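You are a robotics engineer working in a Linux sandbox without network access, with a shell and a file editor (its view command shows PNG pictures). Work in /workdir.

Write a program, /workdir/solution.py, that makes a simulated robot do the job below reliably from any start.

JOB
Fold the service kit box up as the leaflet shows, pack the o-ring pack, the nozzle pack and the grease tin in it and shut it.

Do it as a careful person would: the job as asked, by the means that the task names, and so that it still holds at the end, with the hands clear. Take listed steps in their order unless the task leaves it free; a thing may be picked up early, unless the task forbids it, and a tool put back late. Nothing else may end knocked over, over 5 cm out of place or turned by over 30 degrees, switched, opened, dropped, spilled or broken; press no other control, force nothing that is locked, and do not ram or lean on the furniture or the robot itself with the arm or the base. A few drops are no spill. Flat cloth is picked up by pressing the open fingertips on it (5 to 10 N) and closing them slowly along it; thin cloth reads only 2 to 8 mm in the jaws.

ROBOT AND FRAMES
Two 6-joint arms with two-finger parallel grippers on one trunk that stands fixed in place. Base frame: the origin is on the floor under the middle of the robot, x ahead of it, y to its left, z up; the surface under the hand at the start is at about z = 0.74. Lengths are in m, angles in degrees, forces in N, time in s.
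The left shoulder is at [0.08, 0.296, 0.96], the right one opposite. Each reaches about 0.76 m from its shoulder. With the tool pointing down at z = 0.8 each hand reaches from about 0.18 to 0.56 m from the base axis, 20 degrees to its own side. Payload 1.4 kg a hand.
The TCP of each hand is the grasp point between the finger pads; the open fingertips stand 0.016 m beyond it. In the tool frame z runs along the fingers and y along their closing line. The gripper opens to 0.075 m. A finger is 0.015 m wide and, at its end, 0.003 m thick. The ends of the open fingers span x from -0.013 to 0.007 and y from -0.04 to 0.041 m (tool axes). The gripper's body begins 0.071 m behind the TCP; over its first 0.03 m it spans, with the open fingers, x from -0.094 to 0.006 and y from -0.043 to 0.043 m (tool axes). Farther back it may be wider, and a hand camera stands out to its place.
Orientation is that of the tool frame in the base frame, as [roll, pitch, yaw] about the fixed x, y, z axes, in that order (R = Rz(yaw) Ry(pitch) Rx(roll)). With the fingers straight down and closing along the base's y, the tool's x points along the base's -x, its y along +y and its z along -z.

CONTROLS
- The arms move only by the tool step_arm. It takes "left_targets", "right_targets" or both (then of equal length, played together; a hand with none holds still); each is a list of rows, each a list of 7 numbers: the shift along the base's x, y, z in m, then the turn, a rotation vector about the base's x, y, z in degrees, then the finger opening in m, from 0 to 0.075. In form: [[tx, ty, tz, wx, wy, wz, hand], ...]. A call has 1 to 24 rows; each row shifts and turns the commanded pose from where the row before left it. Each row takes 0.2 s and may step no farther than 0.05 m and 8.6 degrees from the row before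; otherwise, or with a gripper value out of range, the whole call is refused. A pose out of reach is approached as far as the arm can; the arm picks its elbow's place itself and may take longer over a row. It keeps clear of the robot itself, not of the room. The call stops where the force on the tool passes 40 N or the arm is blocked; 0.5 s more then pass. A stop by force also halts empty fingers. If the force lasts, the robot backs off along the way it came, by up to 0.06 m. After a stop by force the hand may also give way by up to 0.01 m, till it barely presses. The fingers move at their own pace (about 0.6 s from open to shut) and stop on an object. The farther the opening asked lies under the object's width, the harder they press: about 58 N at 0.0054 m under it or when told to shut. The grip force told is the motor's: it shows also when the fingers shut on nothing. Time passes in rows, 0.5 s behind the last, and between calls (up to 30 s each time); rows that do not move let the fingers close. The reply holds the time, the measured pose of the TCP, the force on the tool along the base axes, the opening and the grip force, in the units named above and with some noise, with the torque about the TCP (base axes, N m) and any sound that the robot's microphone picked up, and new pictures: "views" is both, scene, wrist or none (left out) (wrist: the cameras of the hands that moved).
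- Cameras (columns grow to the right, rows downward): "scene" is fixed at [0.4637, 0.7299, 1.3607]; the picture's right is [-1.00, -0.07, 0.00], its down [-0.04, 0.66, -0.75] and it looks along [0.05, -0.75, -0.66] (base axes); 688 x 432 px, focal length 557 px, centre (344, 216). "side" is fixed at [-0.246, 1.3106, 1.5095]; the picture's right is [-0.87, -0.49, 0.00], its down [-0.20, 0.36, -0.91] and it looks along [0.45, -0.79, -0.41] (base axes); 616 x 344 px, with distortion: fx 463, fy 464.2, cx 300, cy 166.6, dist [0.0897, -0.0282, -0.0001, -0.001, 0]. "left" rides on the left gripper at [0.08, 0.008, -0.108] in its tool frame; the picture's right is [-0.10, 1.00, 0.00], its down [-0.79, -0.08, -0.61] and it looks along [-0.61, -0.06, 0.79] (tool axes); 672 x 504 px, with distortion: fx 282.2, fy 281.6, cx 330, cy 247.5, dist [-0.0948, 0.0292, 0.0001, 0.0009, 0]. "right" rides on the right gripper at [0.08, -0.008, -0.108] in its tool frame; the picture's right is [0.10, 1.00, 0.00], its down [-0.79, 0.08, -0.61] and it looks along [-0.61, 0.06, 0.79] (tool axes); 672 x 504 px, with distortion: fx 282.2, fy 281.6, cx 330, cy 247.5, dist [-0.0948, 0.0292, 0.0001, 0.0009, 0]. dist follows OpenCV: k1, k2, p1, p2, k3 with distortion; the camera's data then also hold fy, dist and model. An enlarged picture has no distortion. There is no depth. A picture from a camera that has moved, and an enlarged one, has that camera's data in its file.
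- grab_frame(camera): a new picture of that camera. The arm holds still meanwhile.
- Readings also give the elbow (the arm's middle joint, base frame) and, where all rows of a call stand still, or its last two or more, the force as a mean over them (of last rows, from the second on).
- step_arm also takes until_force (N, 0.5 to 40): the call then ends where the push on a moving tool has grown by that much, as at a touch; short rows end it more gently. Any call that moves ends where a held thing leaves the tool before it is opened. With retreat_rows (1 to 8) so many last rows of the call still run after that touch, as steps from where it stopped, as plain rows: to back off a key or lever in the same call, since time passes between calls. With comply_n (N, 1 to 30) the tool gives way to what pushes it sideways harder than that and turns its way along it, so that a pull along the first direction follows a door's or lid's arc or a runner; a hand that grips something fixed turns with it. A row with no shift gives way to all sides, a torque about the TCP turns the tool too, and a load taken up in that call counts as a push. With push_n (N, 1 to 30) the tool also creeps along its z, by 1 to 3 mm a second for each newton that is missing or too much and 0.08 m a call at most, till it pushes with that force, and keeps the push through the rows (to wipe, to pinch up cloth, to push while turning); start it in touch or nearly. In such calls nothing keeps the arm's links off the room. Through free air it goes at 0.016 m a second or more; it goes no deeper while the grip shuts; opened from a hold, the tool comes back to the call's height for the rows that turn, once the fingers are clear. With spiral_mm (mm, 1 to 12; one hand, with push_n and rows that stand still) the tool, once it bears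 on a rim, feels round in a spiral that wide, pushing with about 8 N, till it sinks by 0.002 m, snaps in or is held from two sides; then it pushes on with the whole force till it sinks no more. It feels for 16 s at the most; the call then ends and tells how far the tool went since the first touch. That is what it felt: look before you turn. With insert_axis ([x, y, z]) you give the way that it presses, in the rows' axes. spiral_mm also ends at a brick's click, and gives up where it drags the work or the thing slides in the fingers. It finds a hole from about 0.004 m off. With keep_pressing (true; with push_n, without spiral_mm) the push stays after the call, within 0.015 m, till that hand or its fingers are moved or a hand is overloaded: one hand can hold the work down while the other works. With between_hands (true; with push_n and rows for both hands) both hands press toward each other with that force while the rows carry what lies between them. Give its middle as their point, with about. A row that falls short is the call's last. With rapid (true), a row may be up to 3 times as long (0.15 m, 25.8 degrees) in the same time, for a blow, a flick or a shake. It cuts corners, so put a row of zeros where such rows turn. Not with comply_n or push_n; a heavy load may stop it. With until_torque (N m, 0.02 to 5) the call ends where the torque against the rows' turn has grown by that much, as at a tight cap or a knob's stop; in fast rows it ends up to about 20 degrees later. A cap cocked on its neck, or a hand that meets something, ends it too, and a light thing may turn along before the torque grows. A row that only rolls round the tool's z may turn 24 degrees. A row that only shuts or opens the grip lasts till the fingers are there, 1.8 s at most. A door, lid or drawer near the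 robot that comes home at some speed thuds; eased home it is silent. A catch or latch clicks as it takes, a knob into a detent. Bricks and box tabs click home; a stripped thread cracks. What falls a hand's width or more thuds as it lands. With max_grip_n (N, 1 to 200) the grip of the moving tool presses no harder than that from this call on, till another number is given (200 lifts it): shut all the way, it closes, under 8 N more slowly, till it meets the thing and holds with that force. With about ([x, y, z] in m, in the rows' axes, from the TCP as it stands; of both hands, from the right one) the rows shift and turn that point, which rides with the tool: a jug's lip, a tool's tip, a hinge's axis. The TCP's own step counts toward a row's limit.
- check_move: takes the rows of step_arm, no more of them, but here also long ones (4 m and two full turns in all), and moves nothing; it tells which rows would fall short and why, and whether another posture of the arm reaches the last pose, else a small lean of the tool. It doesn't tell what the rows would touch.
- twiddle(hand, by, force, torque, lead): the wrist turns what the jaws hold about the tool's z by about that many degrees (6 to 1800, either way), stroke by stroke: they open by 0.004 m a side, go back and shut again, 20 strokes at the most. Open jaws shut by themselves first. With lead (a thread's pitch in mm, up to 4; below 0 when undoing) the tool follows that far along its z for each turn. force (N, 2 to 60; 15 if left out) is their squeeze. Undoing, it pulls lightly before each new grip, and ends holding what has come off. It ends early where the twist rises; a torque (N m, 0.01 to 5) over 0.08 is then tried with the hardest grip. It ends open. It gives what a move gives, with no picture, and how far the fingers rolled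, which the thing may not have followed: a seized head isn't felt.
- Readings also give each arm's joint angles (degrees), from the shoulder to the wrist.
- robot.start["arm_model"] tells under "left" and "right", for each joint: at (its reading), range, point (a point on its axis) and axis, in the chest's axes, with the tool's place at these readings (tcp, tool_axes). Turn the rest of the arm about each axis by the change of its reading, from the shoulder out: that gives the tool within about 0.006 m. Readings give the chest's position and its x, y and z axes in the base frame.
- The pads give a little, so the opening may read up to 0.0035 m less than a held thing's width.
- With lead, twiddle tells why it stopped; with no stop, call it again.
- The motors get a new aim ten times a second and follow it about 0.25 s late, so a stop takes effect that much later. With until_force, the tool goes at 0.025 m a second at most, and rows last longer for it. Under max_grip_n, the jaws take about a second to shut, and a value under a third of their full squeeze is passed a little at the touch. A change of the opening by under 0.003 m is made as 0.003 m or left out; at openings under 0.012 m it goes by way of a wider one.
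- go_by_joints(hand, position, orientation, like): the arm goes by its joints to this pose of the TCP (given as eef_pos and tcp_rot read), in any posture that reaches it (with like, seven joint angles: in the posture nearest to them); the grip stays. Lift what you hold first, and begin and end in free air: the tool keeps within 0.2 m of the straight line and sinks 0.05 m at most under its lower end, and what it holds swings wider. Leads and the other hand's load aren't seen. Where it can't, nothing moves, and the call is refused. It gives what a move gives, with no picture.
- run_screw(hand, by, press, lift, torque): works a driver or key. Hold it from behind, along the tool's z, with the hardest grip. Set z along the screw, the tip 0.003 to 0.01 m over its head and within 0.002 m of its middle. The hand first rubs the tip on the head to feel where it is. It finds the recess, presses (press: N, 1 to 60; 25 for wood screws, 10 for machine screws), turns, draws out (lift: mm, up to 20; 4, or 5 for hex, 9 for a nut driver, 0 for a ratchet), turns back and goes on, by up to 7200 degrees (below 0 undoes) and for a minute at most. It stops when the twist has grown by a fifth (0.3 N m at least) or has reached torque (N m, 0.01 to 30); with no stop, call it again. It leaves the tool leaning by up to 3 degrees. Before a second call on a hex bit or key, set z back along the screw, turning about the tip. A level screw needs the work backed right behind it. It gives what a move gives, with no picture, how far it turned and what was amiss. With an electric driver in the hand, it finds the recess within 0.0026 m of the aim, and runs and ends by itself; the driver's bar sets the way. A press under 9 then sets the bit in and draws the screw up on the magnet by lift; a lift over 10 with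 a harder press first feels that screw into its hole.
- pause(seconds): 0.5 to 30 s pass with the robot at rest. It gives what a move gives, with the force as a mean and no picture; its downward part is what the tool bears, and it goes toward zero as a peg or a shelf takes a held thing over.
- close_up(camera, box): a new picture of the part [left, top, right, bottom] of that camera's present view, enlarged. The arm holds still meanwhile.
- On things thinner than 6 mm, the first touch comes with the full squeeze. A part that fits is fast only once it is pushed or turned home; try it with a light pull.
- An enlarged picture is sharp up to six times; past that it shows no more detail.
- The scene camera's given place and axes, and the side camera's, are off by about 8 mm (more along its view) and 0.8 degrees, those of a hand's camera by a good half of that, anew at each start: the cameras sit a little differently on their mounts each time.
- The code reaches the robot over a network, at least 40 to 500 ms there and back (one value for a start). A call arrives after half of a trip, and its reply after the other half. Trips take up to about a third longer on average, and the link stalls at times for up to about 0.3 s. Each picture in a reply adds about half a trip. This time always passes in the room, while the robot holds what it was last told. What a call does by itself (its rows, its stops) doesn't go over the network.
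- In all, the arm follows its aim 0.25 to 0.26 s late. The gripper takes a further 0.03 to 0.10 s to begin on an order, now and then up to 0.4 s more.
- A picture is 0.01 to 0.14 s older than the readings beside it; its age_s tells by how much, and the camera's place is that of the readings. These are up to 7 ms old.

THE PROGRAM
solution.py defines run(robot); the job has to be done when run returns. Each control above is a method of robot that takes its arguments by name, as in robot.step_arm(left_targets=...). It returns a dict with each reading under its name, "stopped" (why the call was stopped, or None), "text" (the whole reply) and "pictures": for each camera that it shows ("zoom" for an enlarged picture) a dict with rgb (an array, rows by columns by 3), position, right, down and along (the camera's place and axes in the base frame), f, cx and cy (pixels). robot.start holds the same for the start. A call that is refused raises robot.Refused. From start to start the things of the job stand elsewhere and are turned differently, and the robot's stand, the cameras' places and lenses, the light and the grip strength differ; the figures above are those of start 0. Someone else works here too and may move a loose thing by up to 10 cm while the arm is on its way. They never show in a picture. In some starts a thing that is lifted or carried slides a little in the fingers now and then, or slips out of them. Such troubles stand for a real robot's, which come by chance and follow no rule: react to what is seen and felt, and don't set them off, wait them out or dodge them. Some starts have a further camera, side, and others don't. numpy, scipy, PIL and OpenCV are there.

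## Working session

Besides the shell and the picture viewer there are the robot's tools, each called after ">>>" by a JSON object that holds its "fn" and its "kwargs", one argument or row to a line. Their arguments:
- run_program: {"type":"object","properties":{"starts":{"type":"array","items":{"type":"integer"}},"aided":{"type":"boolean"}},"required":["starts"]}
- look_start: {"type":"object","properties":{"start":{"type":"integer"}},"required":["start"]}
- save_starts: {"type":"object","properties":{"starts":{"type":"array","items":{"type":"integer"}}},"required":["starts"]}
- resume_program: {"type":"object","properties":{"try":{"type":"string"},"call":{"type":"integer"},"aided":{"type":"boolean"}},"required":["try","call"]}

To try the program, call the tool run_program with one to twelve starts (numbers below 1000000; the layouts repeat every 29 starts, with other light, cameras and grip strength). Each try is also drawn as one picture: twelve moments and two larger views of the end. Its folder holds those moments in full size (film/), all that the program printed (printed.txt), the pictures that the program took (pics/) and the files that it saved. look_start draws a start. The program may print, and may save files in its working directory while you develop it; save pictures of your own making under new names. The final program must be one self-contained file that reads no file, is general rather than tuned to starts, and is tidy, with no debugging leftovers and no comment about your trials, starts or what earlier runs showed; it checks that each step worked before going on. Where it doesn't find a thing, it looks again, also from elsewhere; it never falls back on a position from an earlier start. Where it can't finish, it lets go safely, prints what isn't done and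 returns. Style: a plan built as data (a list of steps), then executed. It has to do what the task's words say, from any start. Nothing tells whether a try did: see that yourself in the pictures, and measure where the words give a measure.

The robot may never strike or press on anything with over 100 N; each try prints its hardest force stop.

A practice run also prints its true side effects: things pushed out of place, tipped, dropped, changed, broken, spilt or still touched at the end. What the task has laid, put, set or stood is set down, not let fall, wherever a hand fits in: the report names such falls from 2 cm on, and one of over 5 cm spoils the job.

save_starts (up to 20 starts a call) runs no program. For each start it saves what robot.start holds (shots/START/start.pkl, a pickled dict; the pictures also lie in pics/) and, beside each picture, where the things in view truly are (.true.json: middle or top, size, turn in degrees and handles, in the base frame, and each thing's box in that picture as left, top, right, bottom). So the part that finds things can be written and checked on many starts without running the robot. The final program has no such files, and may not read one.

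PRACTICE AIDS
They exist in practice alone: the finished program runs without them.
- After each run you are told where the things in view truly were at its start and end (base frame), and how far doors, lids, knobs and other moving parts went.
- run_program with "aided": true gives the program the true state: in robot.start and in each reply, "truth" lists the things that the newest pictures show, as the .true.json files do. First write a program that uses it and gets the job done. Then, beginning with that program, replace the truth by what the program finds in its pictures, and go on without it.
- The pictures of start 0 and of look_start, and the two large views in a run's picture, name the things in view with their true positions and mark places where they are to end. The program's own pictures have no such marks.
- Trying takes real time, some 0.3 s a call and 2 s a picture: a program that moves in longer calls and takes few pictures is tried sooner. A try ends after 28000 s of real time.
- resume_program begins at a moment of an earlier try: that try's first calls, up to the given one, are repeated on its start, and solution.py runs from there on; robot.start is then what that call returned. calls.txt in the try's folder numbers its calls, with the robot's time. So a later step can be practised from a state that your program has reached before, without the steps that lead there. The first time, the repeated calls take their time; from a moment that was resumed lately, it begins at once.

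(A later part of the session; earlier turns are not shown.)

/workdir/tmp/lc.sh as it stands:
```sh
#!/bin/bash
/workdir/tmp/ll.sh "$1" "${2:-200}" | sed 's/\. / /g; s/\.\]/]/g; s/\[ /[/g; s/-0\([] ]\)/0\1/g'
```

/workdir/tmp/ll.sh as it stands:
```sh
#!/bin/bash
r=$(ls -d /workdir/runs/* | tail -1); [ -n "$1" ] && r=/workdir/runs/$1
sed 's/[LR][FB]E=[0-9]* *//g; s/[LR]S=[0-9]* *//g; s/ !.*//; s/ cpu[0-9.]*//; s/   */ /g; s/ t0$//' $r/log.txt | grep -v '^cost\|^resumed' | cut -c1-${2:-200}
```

```bash
cd /workdir; tmp/lc.sh 105_start39 150; cat src/work.py
```

```text
 look792x3 t1833 trust0.78 box[359.6 35.8] -88.7 FW=91 WT=87 IW=93 BW=49 L=54 T=28 LW=90 RW=88 || off[-5.6 -11.8] -1.9 true: L=52
 > open the lid again
 > open the lid again
794 l[-2 59 73] r[-108 -345 230] L=52 T=30 b[-6 -12 1] -2
796 l[-1 59 59] r[-107 -345 230] BW=52 L=52 b[-6 -12 1] -2
800 l[-1 60 46] r[-1 -24 208] L=52 T=30 b[-6 -12 1] -2
802 l[-2 60 46] r[-2 -29 157] L=52 T=30 b[-6 -12 1] -2
807 l[-2 60 46] r[-5 -240 4] BW=0 L=0 T=30 b[-6 -12 1] -2
810 l[-2 60 46] r[0 -131 149] BW=5 L=8 b[-7 -12 1] -2
812 l[-2 60 46] r[0 -130 202] BW=5 L=8 b[-7 -12 1] -2
814 l[-74 205 217] r[-85 -275 217] BW=5 L=8 T=30 b[-7 -12 1] -2
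 look817 t1899 trust0.85 box[359.3 35.7] -88.6 FW=90 WT=87 IW=93 BW=4 L=8 T=31 LW=87 RW=88 || off[-6.3 -11.7] -2.0 true:
 > bring the tuck within reach
 > bring the tuck within reach
 > bring the tuck within reach
819 l[0 65 72] r[-86 -275 216] BW=5 L=8 T=30 b[-6 -12 1] -2
821 l[-2 66 23] r[-86 -275 216] BW=5 L=8 T=30 b[-6 -12 1] -2
826 l[24 141 25] r[-86 -275 216] BW=5 L=8 T=30 b[16 64 2] -3
833 l[-98 131 217] r[-99 -351 216] L=8 T=30 b[-3 -10 1] -2
 look836 t1926 trust0.88 box[380.2 110.6] -90.6 FW=90 WT=87 IW=93 BW=5 L=8 T=30 LW=87 RW=88 || off[-4.2 -11.6] -1.7 true:
 > fold the tuck
 > fold the tuck
838 l[-3 67 74] r[-98 -353 216] BW=5 L=8 T=30 b[-4 -12 1] -2
840 l[-2 66 23] r[-99 -353 216] BW=5 L=8 T=30 b[-4 -12 1] -2
849 l[-1 65 24] r[-4 -258 105] L=9 T=30 b[-3 -12 1] -2
855 l[-1 65 24] r[-7 -233 67] L=9 T=30 b[-3 -12 1] -2
862 l[0 64 24] r[-1 -216 82] L=29 T=96 b[-3 -13 1] -1
865 l[0 63 24] r[-3 -248 45] L=8 T=60 b[-3 -15 1] -2
868 l[0 62 24] r[5 -245 90] L=8 T=53 b[-3 -15 1] -2
873 l[-100 127 218] r[-95 -352 218] L=8 T=53 b[-5 -13 1] -2
 look876 t1987 trust0.86 box[379.2 108.7] -90.5 FW=90 WT=87 IW=92 BW=5 L=8 T=54 LW=87 RW=88 || off[-4.2 -10.7] -1.8 true:
 > bring the box between the hands
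 > bring the box between the hands
878 l[-4 66 74] r[-94 -350 218] BW=5 L=8 T=53 b[-4 -11 1] -2
880 l[-2 65 23] r[-94 -351 219] BW=5 L=8 T=53 b[-4 -11 1] -2
891 l[-21 -18 25] r[-93 -351 220] BW=6 T=53 b[-25 -94 2] -2
898 l[-79 216 215] r[-81 -264 215] BW=6 L=9 T=53 b[-6 -10 1] -2
 look901 t2019 trust0.87 box[360.4 25.1] -89.8 FW=90 WT=87 IW=92 BW=6 L=8 T=54 LW=87 RW=88 || off[-6.4 -11.1] -1.9 true:
 > shut the box
903 l[-1 59 72] r[-83 -265 215] BW=6 L=9 T=53 b[-6 -11 1] -2
911 l[-3 60 46] r[-27 -253 129] BW=6 L=9 T=53 b[-6 -11 1] -2
913 l[-3 60 46] r[-33 -250 26] L=3 T=50 b[-6 -11 1] -2
 call 922 ['stopped in row 4 (right hand): the force on the tool passed its limit at 40 N (the readings are from after the stop); the commanded pose i
Trouble while trying to shut the box: stopped in row 4 (right hand): the force on the tool passed its limit at 40 N (the readings are from after the s
 call 927 ["right hand out of reach, approached as far as the arm can: row 3 (row 3: the arm would meet the robot's body; short by 0.011 m and 0.0 deg
929 l[-80 215 213] r[-33 -254 46] BW=3 L=7 T=42 b[-7 -13 1] -2
934 l[-80 215 215] r[-83 -269 218] BW=5 L=8 T=42 b[-7 -13 1] -2
 look940 t2069 trust0.88 box[359.4 23 ] -89.9 FW=90 WT=87 IW=93 BW=4 L=8 T=43 LW=87 RW=88 || off[-6.4 -11 ] -1.8 true:
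 > bring the tuck within reach
 > bring the tuck within reach
 > bring the tuck within reach
942 l[-1 65 73] r[-78 -263 217] BW=5 T=42 b[-6 -11 1] -2
944 l[-2 65 24] r[-78 -263 218] BW=5 T=42 b[-6 -11 1] -2
955 l[22 154 25] r[-77 -263 219] BW=5 L=8 T=42 b[18 77 2] -2
962 l[-97 128 218] r[-99 -352 215] L=9 T=42 b[-3 -11 1] -2
 look965 t2101 trust0.84 box[380.3 111.5] -90.2 FW=89 WT=87 IW=93 BW=6 L=8 T=43 LW=87 RW=88 || off[-4.3 -11.5] -2.0 true:
 > fold the tuck
 > fold the tuck
967 l[-6 67 73] r[-99 -353 214] BW=6 T=42 b[-4 -12 1] -2
969 l[-4 67 24] r[-99 -353 214] BW=6 T=42 b[-4 -12 1] -2
982 l[1 65 23] r[-4 -243 102] L=9 T=42 b[-3 -13 1] -1
986 l[1 65 23] r[-4 -224 70] L=9 T=42 b[-3 -13 1] -1
995 l[2 64 23] r[2 -216 82] L=27 T=97 b[-3 -13 1] -1
998 l[1 63 23] r[2 -248 51] L=8 T=60 b[-3 -14 1] -1
1001 l[2 63 23] r[6 -242 95] L=8 T=54 b[-3 -14 1] -1
1006 l[-101 130 217] r[-99 -352 217] L=8 T=54 b[-5 -12 1] -2
 look1009 t2166 trust0.85 box[379.1 111.1] -90.4 FW=90 WT=87 IW=93 BW=4 L=9 T=55 LW=87 RW=88 || off[-4.1 -11.1] -1.9 true:
 > bring the box between the hands
 > bring the box between the hands
1011 l[-5 67 73] r[-96 -352 218] BW=5 L=8 T=54 b[-4 -11 1] -2
1013 l[-3 67 24] r[-96 -352 218] BW=5 L=8 T=54 b[-4 -11 1] -2
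1024 l[-23 -20 25] r[-94 -352 220] BW=5 T=54 b[-27 -96 2] -1
1031 l[-78 215 219] r[-81 -266 215] BW=6 L=9 T=54 b[-6 -10 1] -2
 look1034 t2198 trust0.86 box[359.1 26.3] -90.1 FW=90 WT=87 IW=92 BW=6 L=8 T=55 LW=87 RW=88 || off[-6.1 -10.3] -1.7 true:
 > shut the box
1036 l[-1 59 74] r[-81 -266 215] BW=6 L=9 T=54 b[-6 -10 1] -2
1046 l[-2 60 46] r[-26 -251 129] BW=6 L=9 T=54 b[-6 -10 1] -2
1048 l[-2 60 46] r[-33 -250 26] L=3 T=48 b[-6 -10 1] -2
 call 1057 ['stopped in row 4 (right hand): the force on the tool passed its limit at 40 N (the readings are from after the stop); the commanded pose 
Trouble while trying to shut the box: stopped in row 4 (right hand): the force on the tool passed its limit at 40 N (the readings are from after the s
 call 1062 ["right hand out of reach, approached as far as the arm can: row 2 (row 2: the arm would meet the robot's body; short by 0.007 m and 0.0 de
1064 l[-79 215 213] r[-30 -252 44] BW=3 L=6 T=43 b[-7 -12 1] -2
1069 l[-77 213 217] r[-80 -270 218] BW=5 L=8 T=43 b[-7 -12 1] -2
 look1075 t2251 trust0.87 box[358.3 24.8] -89.9 FW=90 WT=87 IW=92 BW=4 L=8 T=44 LW=87 RW=88 || off[-6.3 -10.8] -1.8 true:
 > bring the tuck within reach
 > bring the tuck within reach
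 > bring the tuck within reach
1077 l[0 64 72] r[-78 -264 217] BW=5 T=43 b[-6 -11 1] -2
1079 l[-3 66 24] r[-78 -264 217] BW=5 T=43 b[-6 -11 1] -2
1088 l[20 150 26] r[-77 -264 219] BW=6 L=9 T=43 b[15 73 2] -2 t1
1097 l[-97 130 218] r[-98 -350 215] L=9 T=43 b[-3 -12 1] -2
 look1100 t2284 trust0.85 box[379.7 109.2] -90.2 FW=89 WT=86 IW=92 BW=6 L=8 T=43 LW=87 RW=87 || off[-3.7 -11.2] -1.6 true:
 > fold the tuck
 > fold the tuck
1102 l[-5 67 73] r[-99 -350 215] BW=6 T=43 b[-4 -11 1] -2
1104 l[-2 66 22] r[-99 -350 214] BW=6 T=43 b[-4 -11 1] -2
1113 l[0 65 23] r[-3 -243 103] L=9 T=43 b[-4 -11 1] -2
1117 l[0 65 23] r[-4 -224 69] L=9 T=43 b[-4 -12 1] -2
1124 l[0 65 23] r[0 -216 82] L=27 T=96 b[-4 -12 1] -2
1127 l[0 63 23] r[-1 -247 50] L=8 T=59 b[-5 -14 1] -2
1130 l[0 63 23] r[6 -243 93] L=8 T=54 b[-4 -14 1] -2
1135 l[-99 131 218] r[-97 -349 217] L=8 T=54 b[-6 -11 1] -2
 look1138 t2344 trust0.85 box[378.1 109.1] -90.3 FW=90 WT=87 IW=92 BW=4 L=8 T=55 LW=87 RW=88 || off[-4.1 -11.1] -2.0 true:
 > bring the box between the hands
 > bring the box between the hands
1140 l[-3 67 73] r[-94 -350 218] BW=5 L=8 T=54 b[-4 -11 1] -2
1142 l[-2 66 23] r[-94 -350 219] BW=5 L=8 T=54 b[-4 -11 1] -2
1149 l[-19 -19 25] r[-94 -349 220] BW=5 T=54 b[-24 -95 2] -1
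1156 l[-79 217 217] r[-81 -264 216] BW=5 L=8 T=54 b[-6 -9 1] -2
 look1159 t2371 trust0.86 box[360.5 25.3] -89.8 FW=89 WT=87 IW=92 BW=5 L=7 T=55 LW=87 RW=88 || off[-6.5 -10.3] -1.9 true:
 > shut the box
1161 l[-2 60 73] r[-83 -264 215] BW=5 L=8 T=54 b[-6 -10 1] -2
1169 l[-1 60 47] r[-26 -252 128] BW=5 L=8 T=54 b[-6 -10 1] -2
1171 l[-1 60 46] r[-34 -251 26] L=3 T=49 b[-6 -10 1] -2
 call 1180 ['stopped in row 4 (right hand): the force on the tool passed its limit at 40 N (the readings are from after the stop); the commanded pose 
Trouble while trying to shut the box: stopped in row 4 (right hand): the force on the tool passed its limit at 40 N (the readings are from after the s
 call 1185 ["right hand out of reach, approached as far as the arm can: row 3 (row 3: the arm would meet the robot's body; short by 0.009 m and 0.0 de
1187 l[-79 216 214] r[-34 -256 48] BW=3 L=6 T=43 b[-7 -12 1] -2
1192 l[-80 215 217] r[-83 -269 217] BW=5 L=8 T=43 b[-7 -12 1] -2
 look1198 t2422 trust0.87 box[359.3 24.1] -89.8 FW=90 WT=87 IW=92 BW=4 L=8 T=44 LW=87 RW=88 || off[-6.3 -11.1] -1.9 true:
 > bring the tuck within reach
 > bring the tuck within reach
 > bring the tuck within reach
1200 l[0 65 74] r[-78 -264 218] BW=5 T=43 b[-6 -11 1] -2
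1202 l[-2 66 23] r[-78 -264 218] BW=5 T=43 b[-6 -11 1] -2
1213 l[22 153 25] r[-77 -264 219] BW=5 L=8 T=43 b[17 76 2] -2
1220 l[-99 130 217] r[-99 -352 215] L=9 T=43 b[-4 -11 1] -2
 look1223 t2454 trust0.86 box[380.1 110.9] -90.1 FW=89 WT=86 IW=92 BW=6 L=8 T=44 LW=87 RW=87 || off[-4.1 -10.9] -1.7 true:
 > fold the tuck
 > fold the tuck
1225 l[-5 67 73] r[-100 -351 214] BW=6 T=43 b[-4 -11 1] -2
1227 l[-2 66 24] r[-101 -351 214] BW=6 T=43 b[-4 -11 1] -2
1240 l[-2 66 23] r[-4 -242 102] L=9 T=43 b[-4 -11 1] -2
1244 l[-2 66 23] r[-4 -224 69] L=9 T=43 b[-4 -11 1] -2
1251 l[-2 65 23] r[1 -216 81] L=26 T=97 b[-4 -12 1] -2
1254 l[-2 64 23] r[0 -248 50] L=8 T=60 b[-4 -14 1] -2
1257 l[-2 63 23] r[6 -242 94] L=8 T=54 b[-4 -14 1] -2
1262 l[-99 130 218] r[-100 -351 216] L=8 T=54 b[-4 -12 1] -2
 look1265 t2517 trust0.84 box[380.1 110.3] -90.2 FW=90 WT=86 IW=92 BW=5 L=8 T=55 LW=87 RW=87 || off[-4.1 -11.3] -1.5 true:
 > bring the box between the hands
 > bring the box between the hands
1267 l[-7 67 73] r[-99 -351 217] BW=5 L=8 T=54 b[-4 -11 1] -2
1269 l[-2 67 24] r[-99 -351 217] BW=5 L=8 T=54 b[-4 -11 1] -2
1280 l[-23 -20 24] r[-98 -351 218] BW=5 T=54 b[-27 -96 2] -2
1287 l[-76 216 217] r[-82 -266 214] BW=6 L=9 T=54 b[-7 -10 1] -2
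 look1290 t2550 trust0.86 box[359.7 25 ] -90.1 FW=90 WT=86 IW=92 BW=6 L=8 T=55 LW=87 RW=87 || off[-6.7 -10 ] -1.6 true:
 > shut the box
1292 l[-1 60 73] r[-81 -265 214] BW=6 T=54 b[-7 -10 1] -2
1300 l[-3 61 46] r[-26 -252 128] L=9 T=54 b[-7 -10 1] -2
1302 l[-3 61 46] r[-34 -249 26] L=3 T=52 b[-7 -10 1] -2
 call 1311 ['stopped in row 4 (right hand): the force on the tool passed its limit at 40 N (the readings are from after the stop); the commanded pose 
Trouble while trying to shut the box: stopped in row 4 (right hand): the force on the tool passed its limit at 40 N (the readings are from after the s
 call 1316 ["right hand out of reach, approached as far as the arm can: row 2 (row 2: the arm would meet the robot's body; short by 0.008 m and 0.0 de
1318 l[-78 215 214] r[-32 -250 43] BW=2 L=6 T=45 b[-7 -11 1] -2
1323 l[-79 215 215] r[-82 -270 217] L=8 T=45 b[-7 -11 1] -2
 look1329 t2600 trust0.87 box[359 24.6] -90.0 FW=90 WT=86 IW=92 BW=4 L=8 T=46 LW=87 RW=88 || off[-6 -10.6] -1.7 true:
 > bring the tuck within reach
 > bring the tuck within reach
 > bring the tuck within reach
1331 l[-1 65 72] r[-77 -265 217] BW=5 T=45 b[-6 -11 1] -2
1333 l[-3 66 23] r[-77 -265 218] BW=5 T=45 b[-6 -11 1] -2
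1338 l[19 153 26] r[-76 -265 219] BW=5 L=8 T=45 b[16 76 2] -2 t1
1347 l[-100 128 218] r[-101 -351 214] L=8 T=45 b[-3 -11 1] -2
 look1350 t2630 trust0.87 box[381 111.3] -90.3 FW=90 WT=86 IW=92 BW=6 L=8 T=45 LW=87 RW=87 || off[-4 -11.3] -2.0 true:
 > fold the tuck
 > fold the tuck
1352 l[-4 66 73] r[-101 -351 214] BW=5 T=45 b[-4 -11 1] -2
1354 l[-2 66 23] r[-101 -351 214] BW=5 T=45 b[-4 -11 1] -2
1367 l[0 66 24] r[-4 -243 99] L=9 T=45 b[-4 -11 1] -2
1371 l[0 65 24] r[-3 -224 66] L=9 T=45 b[-4 -11 1] -2
1376 l[0 65 24] r[1 -216 82] L=27 T=97 b[-3 -12 1] -1
1379 l[0 63 24] r[0 -248 47] L=8 T=60 b[-3 -13 1] -1
1382 l[0 63 24] r[6 -243 91] L=8 T=54 b[-3 -13 1] -1
1387 l[-102 129 217] r[-99 -353 217] L=8 T=54 b[-4 -12 1] -2
 look1390 t2691 trust0.85 box[381.2 110.5] -90.5 FW=90 WT=86 IW=92 BW=5 L=8 T=55 LW=87 RW=87 || off[-4.2 -11.5] -1.8 true:
 > bring the box between the hands
 > bring the box between the hands
1392 l[-4 68 74] r[-97 -352 217] BW=5 L=8 T=54 b[-4 -11 1] -2
1394 l[-2 66 23] r[-97 -352 218] BW=5 L=8 T=54 b[-4 -11 1] -2
1405 l[-24 -20 25] r[-96 -352 219] BW=5 T=54 b[-27 -95 2] -1
1412 l[-78 216 217] r[-78 -266 220] L=9 T=54 b[-6 -9 1] -2
 look1415 t2723 trust0.87 box[360.1 26.3] -90.2 FW=90 WT=86 IW=92 BW=6 L=9 T=55 LW=87 RW=87 || off[-6.1 -10.3] -1.5 true:
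 > shut the box
1417 l[0 59 75] r[-77 -268 220] BW=6 T=54 b[-6 -10 1] -2
1425 l[-4 61 46] r[-25 -252 128] L=9 T=54 b[-6 -10 1] -2
1427 l[-4 61 46] r[-34 -249 26] L=3 T=52 b[-6 -10 1] -2
 call 1436 ['stopped in row 4 (right hand): the force on the tool passed its limit at 40 N (the readings are from after the stop); the commanded pose 
Trouble while trying to shut the box: stopped in row 4 (right hand): the force on the tool passed its limit at 40 N (the readings are from after the s
 call 1441 ["right hand out of reach, approached as far as the arm can: row 2 (row 2: the arm would meet the robot's body; short by 0.007 m and 0.0 de
1443 l[-80 214 213] r[-32 -249 43] BW=3 L=6 T=44 b[-7 -9 1] -2
1448 l[-80 213 216] r[-80 -271 218] L=8 T=44 b[-7 -9 1] -2
 look1454 t2773 trust0.88 box[359.3 27.3] -90.0 FW=90 WT=86 IW=91 BW=4 L=8 T=45 LW=87 RW=87 || off[-6.3 -10.3] -1.7 true:
 > bring the tuck within reach
 > bring the tuck within reach
 > bring the tuck within reach
FAILED cannot bring the tuck within reach


# ---------------------------------------------------------------- folding

ENDS = {"front": -1, "back": 1}


class Folder:
    """The moves that fold the card. Places are in mm on the flat blank or in the box frame."""

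    def __init__(self, rig, box):
        self.rig, self.arms, self.box = rig, rig.arms, box
        self.latched = ()

    @property
    def frame(self):
        """The box frame, turned by quarters so that it runs with the base's axes."""
        return self.box.T @ pose(rz(-90 * round(yaw_of(self.box.T) / 90)))

    def way(self, R, point, opening, finger=0, push=(0, 0, 0), frame=None):
        """Waypoint with one fingertip (finger = 1 or -1 along the tool's y) or their middle at a point."""
        frame = self.frame if frame is None else frame
        tip = TIP + [0, finger * opening / 2, 0]
        return Way(frame @ pose(R, np.divide(point, 1000) - R @ tip), opening, self.frame[:3, :3] @ push)

    def tip(self, hand, finger=0):
        arm = self.arms[hand]
        return apply(inv(self.frame) @ arm.T, TIP + [0, finger * arm.opening / 2, 0]) * 1000

    def wait(self, seconds):
        self.rig.take(self.rig.robot.pause(seconds=seconds))

    def rise(self, hand, height):
        """Waypoints that take a hand straight up till its fingertips are that high above the table."""
        arm = self.arms[hand]
        here = Way(arm.T, arm.grip)
        return [here, here.moved(UP * max(TABLE + height - apply(arm.T, TIP)[2], 0))]

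    def headroom(self, hand):
        """The height for the fingertips to cross the box at."""
        return max(outline_points(self.box)[:, 2].max() - TABLE + .02, .065) if hand == "right" else .075

    def approach(self, hand, way, height=.075, within=.0012):
        """Go over the box to a waypoint, and down to it. The wrist cannot take a half turn the back way round."""
        ways = self.rise(hand, height)
        if np.linalg.norm(difference(ways[-1].T, way.T)[3:]) > 2.5:
            ways.append(Way(pose(DOWN, ways[-1].T[:3, 3])))
        self.rig.go(hand, *ways, way.moved(UP * max(TABLE + height - apply(way.T, TIP)[2], 0)), speed=.2)
        self.rig.reach(hand, way, speed=.08, within=within)
< truncated lines 246-470 >
...dge("left", 69.1, 94.7)
        self.box.angles["front wall"] = 13

    def roll_front(self, over=112):
        """Raise the front wall, grip its flap right down to the upper crease and bend that."""
        self.pin("right", 0, -25, 35)
        radius = self.take_flap("left", "inner wall", 42.9, "front wall")
        angles = np.linspace(self.box.angles["front wall"], 85, 7)[1:]
        self.rig.go("left", *[self.on_flap("left", "inner wall", {"front wall": a}, radius, 0, 0., 1) for a in angles], speed=.06)

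        def on_top(angle, press=0, opening=0.):
            return self.on_flap("left", "wall top", {"front wall": max(85 - angle, 3), "wall top": angle}, 2.5, 0, opening, press)

        self.rig.grip("left", .014)
        self.rig.reach("left", on_top(0, 0, .014), speed=.04)
        self.rig.grip("left", 0.)
        self.rig.go("left", *[on_top(a, min(a / 4, 5)) for a in np.linspace(0, 82, 11)[1:]], speed=.05)
        self.park("right")
        self.rig.go("left", *[on_top(a, 7.5) for a in np.linspace(82, over, 6)[1:]], speed=.05)
        self.wait(15)
        self.rig.go("left", *[on_top(a, 2) for a in np.linspace(over, 70, 7)[1:]], speed=.06)
        self.rig.grip("left", .03)
        self.rig.go("left", *self.rise("left", .09))
        self.box.angles |= {"front wall": 12, "wall top": 62}

    def lock_front(self):
        """Fold the inner wall down over the ears and work its tabs into the floor's slots till both click."""
        clicks, self.latched = self.rig.clicks, ()
        self.pin("right", 0, -25, 35)
        self.raise_front()
        for angles, speed in (([self.box.angles["wall top"] - 28], .01), ((55, 70), .03), ((85, 95, 105, 115, 130), .03), ((145, 158), .03)):
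            miss = self.rig.follow("left", [self.over_front(a) for a in angles], speed)
            if miss > .01 or self.arms["left"].opening > self.arms["left"].grip + .006:
                raise Trouble("the inner wall does not fold down")
        self.rig.grip("left", .026)
        self.rig.go("left", self.way(leaning(), (0, 71, 14), .026, 1), speed=.02)
        for presses in range(1, 6):
            self.press_front()
            if presses > 1 and self.rig.clicks >= clicks + 2:
                break
        self.rig.grip("left", .03)
        self.box.angles |= {"front wall": 89, "wall top": 87, "inner wall": 93}
        self.latched = ("wall top", "inner wall") if self.rig.clicks >= clicks + 2 else ()

    def press_front(self):
        """Pinch the double wall, bear down on it, and ease the pinch till the fingers wipe down it."""
        self.rig.grip("left", 0., max_grip_n=200)
        self.rig.go("left", self.way(leaning(), (0, 65.6, 12), 0., 0, -12 * UP), speed=.03)
        for force in (15, 8, 4):
            self.rig.grip("left", 0., max_grip_n=force)
        self.rig.go("left", Way(self.arms["left"].T, 0.))
        self.rig.grip("left", .018, max_grip_n=200)
        self.rig.reach("left", self.way(leaning(), (0, 65.6, 16), .018), speed=.02)

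    def behind_front(self, angle, push=0, out=0):
        """The outer finger under or behind the front wall, the inner one high over the flap."""
        R = leaning(np.interp(angle, (40, 85), (-40, -50)))
        along, outward = np.array([0, cosd(angle), sind(angle)]), np.array([0, sind(angle), -cosd(angle)])
        face = np.array([0, 69.1, 1.5]) + 1.5 * outward
        corner = face + 47 * along
        point = face + 34 * along if angle > 50 else corner + R[:, 2] * min(10.5, (corner[2] - 4) / sind(50))
        return self.way(R, point + [0, out, 0], OPEN, 1, -push * outward)

    def raise_front(self):
        """Wedge the outer finger under the front wall and push it upright."""
        angle = self.box.angles["front wall"]
        self.approach("left", self.behind_front(angle, out=12))
        self.rig.go("left", *[self.behind_front(a, min(4, (a - angle) / 6)) for a in np.linspace(angle, 88, 13)], speed=.05)
        self.rig.follow("left", [self.behind_front(88, 4)], .03, .002, (2, 2, 3))
        self.box.angles["front wall"] = 45

    def over_front(self, angle, front=89):
        """The outer finger behind the upright front wall, the inner one on the inner wall."""
        top = min(angle, 90)
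        frames = self.box.bent({"front wall": front, "wall top": top, "inner wall": angle - top}).frames()
        inner = apply(inv(self.frame) @ frames["inner wall"], (-.152, 0, 0)) * 1000
        height = min(inner[2], 34)
        across = np.array([0, 70.6 + height * cosd(front), height]) - inner
        R = leaning(np.degrees(np.arctan2(across[2], across[1])))
        push = 0, np.interp(angle, (60, 95), (-4, -.5)), -np.interp(angle, (60, 90, 105, 180), (0, 4, 8, 6))
        return self.way(R, inner, np.linalg.norm(across) / 1000, -1, push)

    # The lid, which lies to the right.

    def on_front(self, opening=0., tip=0):
        """Waypoint astride the finished front wall, the box being tipped over its foot."""
        return self.way(leaning(), (0, 65.6, 24), opening, 0, -4 * UP * (tip < 0), self.tipping(tip) @ self.frame)

    def grip_front(self):
        self.approach("left", self.on_front(.035))
        self.rig.grip("left", 0.)

    def steady_tray(self):
        """Grip the front wall and lean on it a little, so that the grip does not tip the lid up."""
        self.grip_front()
        self.rig.go("left", self.on_front(tip=-2), speed=.02)

    def release_tray(self):
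        self.rig.go("left", self.on_front(), speed=.02)
        self.rig.grip("left", .035)

    def shift_tray(self, target):
        self.grip_front()
        self.carry("left", target, .003)
        self.rig.grip("left", .035)

    def tipping(self, angle):
        return turn_about(self.box.at(-70.6, 0, 0), -self.box.T[:3, 1], np.radians(angle))

    def on_wing(self, side, angle, back, opening=0., out=0, tip=0, push=0):
        """Waypoint that takes a wing by its end, the fingers pointing along its crease."""
        s, wing = SIGN[side], side + " wing"
        frames = self.box.bent({wing: angle, "back wall": back}).frames()
        R = rz(s * 10) @ np.array([[0, 0, -1], [-s, 0, 0], [0, s, 0]])
        way = self.way(R, (209 + out, s * 110, 1.5), opening, frame=self.tipping(tip) @ frames[wing])
        way.push = push * frames["lid"][:3, :3] @ (1, 0, 1)
        return way

    def take_wing(self, side, angle, tip=0):
        back, now = self.box.angles["back wall"], self.box.angles[side + " wing"]
        lag = apply(self.on_wing(side, now, back, tip=tip).T, TIP) - apply(self.on_wing(side, angle, back, tip=tip).T, TIP)
        self.approach("right", self.on_wing(side, angle + 14, back, .065, 42, tip).moved(lag), .12, .004)
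        self.rig.reach("right", self.on_wing(side, angle, back, .065, 0, tip).moved(lag), within=.002)
        self.pinch("right")

    def raise_back(self):
        """Tip the box till a finger fits under a wing, and hold the lid up while the box goes down."""
        self.rig.go("left", *[self.on_front(tip=a) for a in (7, 14, 20)])
        self.take_wing("left", 18, 20)
        steps = np.linspace(0, 1, 9)[1:]
        self.rig.move({"left": [self.on_front(tip=20 - 20 * t) for t in steps],
                       "right": [self.on_wing("left", 18, 32 * t, tip=20 - 20 * t, push=2) for t in steps]})
        self.box.angles["back wall"] = 32

    def set_wing(self, side, start, high, over=150):
        """Twist the gripped wing well over, while the back wall goes up to high."""
        back = self.box.angles["back wall"]
        angles = np.linspace(start, over, 14)
        self.rig.go("right", *[self.on_wing(side, a, np.interp(a, (start, 90, over), (back, 48, high)), push=2.5) for a in angles])
        self.wait(15)
        self.rig.go("right", *[self.on_wing(side, a, b) for a, b in np.linspace((over, high), (88, 35), 7)[1:]])
        self.rig.grip("right", .03)
        self.rig.go("right", self.on_wing(side, 88, 35, .03, 85))
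        self.box.angles |= {side + " wing": 88, "back wall": 33}

    def fold_wing(self, side):
        """The left hand holds the tray while the right one bends a wing."""
        start, high = (18, 76) if side == "left" else (27, 68)
        start = max(start, self.box.angles[side + " wing"])
        self.steady_tray()
        if self.box.angles["back wall"] < 20:
            self.raise_back()
        else:
            self.take_wing(side, start)
        self.set_wing(side, start, high)
        self.release_tray()

    def bend_tuck(self, over=105):
        """Take the tuck and lower the lid under it, which bends its crease."""
        creases = "tuck", "lid", "back wall"
        start = tuck, lid, back = [self.box.angles[name] for name in creases]
        begun, bent, rest = (tuck + 30, .7 * lid, back - 5), (over, 0, 22), (60, .6 * lid, back)

        def on_tuck(angles, opening=0., radius=20):
            return self.on_flap("right", "tuck", dict(zip(creases, angles)), radius, 27, opening)

        self.steady_tray()
        self.approach("right", on_tuck(start, .06, 55), self.headroom("right"), .004)
        self.rig.reach("right", on_tuck(start, .06), within=.002)
        self.pinch("right")
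        self.rig.go("right", *map(on_tuck, [*np.linspace(start, begun, 4)[1:], *np.linspace(begun, bent, 7)[1:]]))
        self.wait(10)
        self.rig.go("right", *map(on_tuck, np.linspace(bent, rest, 6)[1:]))
        self.rig.grip("right", .03)
        self.rig.go("right", on_tuck(rest, .03, 55))
        self.box.angles |= zip(creases, rest)
        self.release_tray()

    def pin_front(self):
        self.pin("left", 0, 59, 60, 15, 49)

    def open_lid(self):
        """Hold a lid that has not stayed shut out flat for a while, which gives its creases their spring back."""
        def bent(part):
            return {name: part * self.box.angles[name] for name in ("lid", "back wall")}

        def inside(part, out=0):
            crease, edge = (apply(inv(self.frame), self.box.bent(bent(part)).at(x, 0, 3, "tuck")) * 1000 for x in (243, 280))
            return self.way(leaning(0, 5), (0, max(crease[1], edge[1]) + 4 + out, max(min(crease[2], edge[2] - 20), 5)), 0.)

        self.pin_front()
        self.approach("right", inside(1, 12), self.headroom("right"), .003)
        self.rig.go("right", *map(inside, np.linspace(1, 0, 12)), speed=.08)
        self.wait(20)
        self.rig.go("right", *map(inside, np.linspace(0, .7, 8)[1:]), speed=.08)
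        self.rig.go("right", *self.rise("right", .2))
        self.box.angles |= bent(.5)

    def on_lid(self, lid, back=90, push=0, clear=6, press=0):
        """The inner fingertip on the outside of the lid, the outer one over its crease."""
        F = inv(self.frame) @ self.box.bent({"lid": lid, "back wall": back}).frames()["lid"]
        R = leaning(min(np.interp(back, (35, 60), (76, 68)), 180 - lid - back - clear), np.interp(back, (40, 75), (26, 5)))
        force = push * (F[:3, 2] + .3 * F[:3, 0] * (lid > 0)) + press * np.array([0, .25, -1])
        return self.way(R, apply(F, (.19, 0, 0)) * 1000, np.interp(back, (35, 70), (.03, .071)), 1, force)

    def lower_lid(self):
        """Push the back wall upright and the lid down till its wings are in, and hold it there."""
        lid, back = self.box.angles["lid"], self.box.angles["back wall"]
        start = self.on_lid(lid, back - 5)
        behind = tool_at(rx(-35) @ start.T[:3, :3], apply(start.T, TIP) - .055 * start.T[:3, 2] - (0, .022, 0))
        self.approach("right", Way(behind, start.opening), .12, .004)
        self.rig.go("right", start, self.on_lid(lid, back))
        self.rig.go("right", *[self.on_lid(lid, b, 1.7) for b in np.linspace(back, 90, 8)[1:]], speed=.08)
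        for a in [a for a in (20, 38, 48) if a > lid] + [58]:
            self.rig.follow("right", [self.on_lid(a, 90, 2.8)], .05, .003, (3, 3, 3))
        self.box.angles |= {"lid": 60, "back wall": 90}
        if np.abs(self.tip("left") - (0, 62, 46)).max() > 9:
            raise Trouble("the tray has slipped from under the left hand")
        self.rig.go("right", self.on_lid(60, 90, 2, 0), self.on_lid(60, 90, 0, -2, 15), speed=.03)
        if self.lid_angle() > 72:
            raise Trouble("the lid has gone down ahead of the tuck")

    def on_tuck(self, angle, lid, radius, out=0):
        """The left hand's shut fingers on the outside of the tuck. Their push leans the back wall back."""
        give = np.interp(angle, (75, 104), (0, 3))
        F = inv(self.frame) @ self.box.bent({"tuck": angle, "lid": lid + give, "back wall": 90 - give}).frames()["tuck"]
        point = apply(F, np.array([242.6 + radius, 0, -1 - out]) / 1000) * 1000
        push = .11 * max(angle - self.box.angles["tuck"], 0) * unit((0, -69.1, 30) - point)
        return self.way(leaning(-45, 5), point, 0., 0, push)

    def lid_angle(self):
        """How far the lid is down from upright, by the right hand's inner finger on it."""
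        _, y, z = self.tip("right", 1)
        return np.degrees(np.arctan2(y + 69.1, z - 46.4)) + 1.5

    def tuck_in(self):
        """Push the tuck inward while the lid goes down, till it is behind the front wall.

        The fingertip tends to slide toward the crease, so it starts near the edge.
        """
        angle, lid, here = self.box.angles["tuck"], self.lid_angle(), Way(self.arms["left"].T, 0.)
        self.rig.go("left", here, here.moved(-.04 * here.T[:3, 2]), self.on_tuck(angle, lid, 30, 25), self.on_tuck(angle, lid, 30, 5))
        bending = [self.on_tuck(a, lid + 1, radius) for a, radius in np.linspace((angle, 30), (98, 26), 5)]
        self.rig.go("left", *bending, speed=.03)
        self.rig.follow("left", bending[-1:], .03, .002, (3, 5, 2))
        for lid, radius in ((66, 25), (70, 25), (74, 24), (78, 19)):
            self.rig.move({"left": [self.on_tuck(102, lid, radius)], "right": [self.on_lid(lid, 90, 0, -2, 15)]}, .03)
            self.rig.follow("left", [self.on_tuck(102, lid, radius)], .03, .002, (3, 5, 2))
        self.rig.go("right", *[self.on_lid(a, 90, 0, -1, 15) for a in (81, 84)], speed=.04)
        if self.lid_angle() < 79:
            raise Trouble("the tuck does not go in behind the front wall")
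        self.rig.go("left", Way(self.arms["left"].T, 0.), self.on_tuck(90, 74, 22, 30))
        self.rig.go("right", self.on_lid(90, 90, 0, 0, 12), self.on_lid(90, 90, 0, 5, 10), speed=.04)
        self.let_go("right")
        self.box.angles |= {"lid": 93, "back wall": 89, "tuck": 86}

    def shut(self):
        self.pin_front()
        self.lower_lid()
        self.tuck_in()

    def press_lid(self):
        """Press a lid that has stopped short down by its front."""
        _, y, z = apply(inv(self.frame), self.box.at(225, 0, 0, "lid")) * 1000
        self.approach("left", self.way(leaning(-15, 5), (0, y, z + 12), 0.), within=.002)
        self.rig.follow("left", [self.way(leaning(-15, 5), (0, 42, 46), 0., 0, -2 * UP)], .03, .002, (2, 2, 6))
        self.let_go("left")
        self.box.angles |= {"lid": 93, "back wall": 89, "tuck": 86}
```

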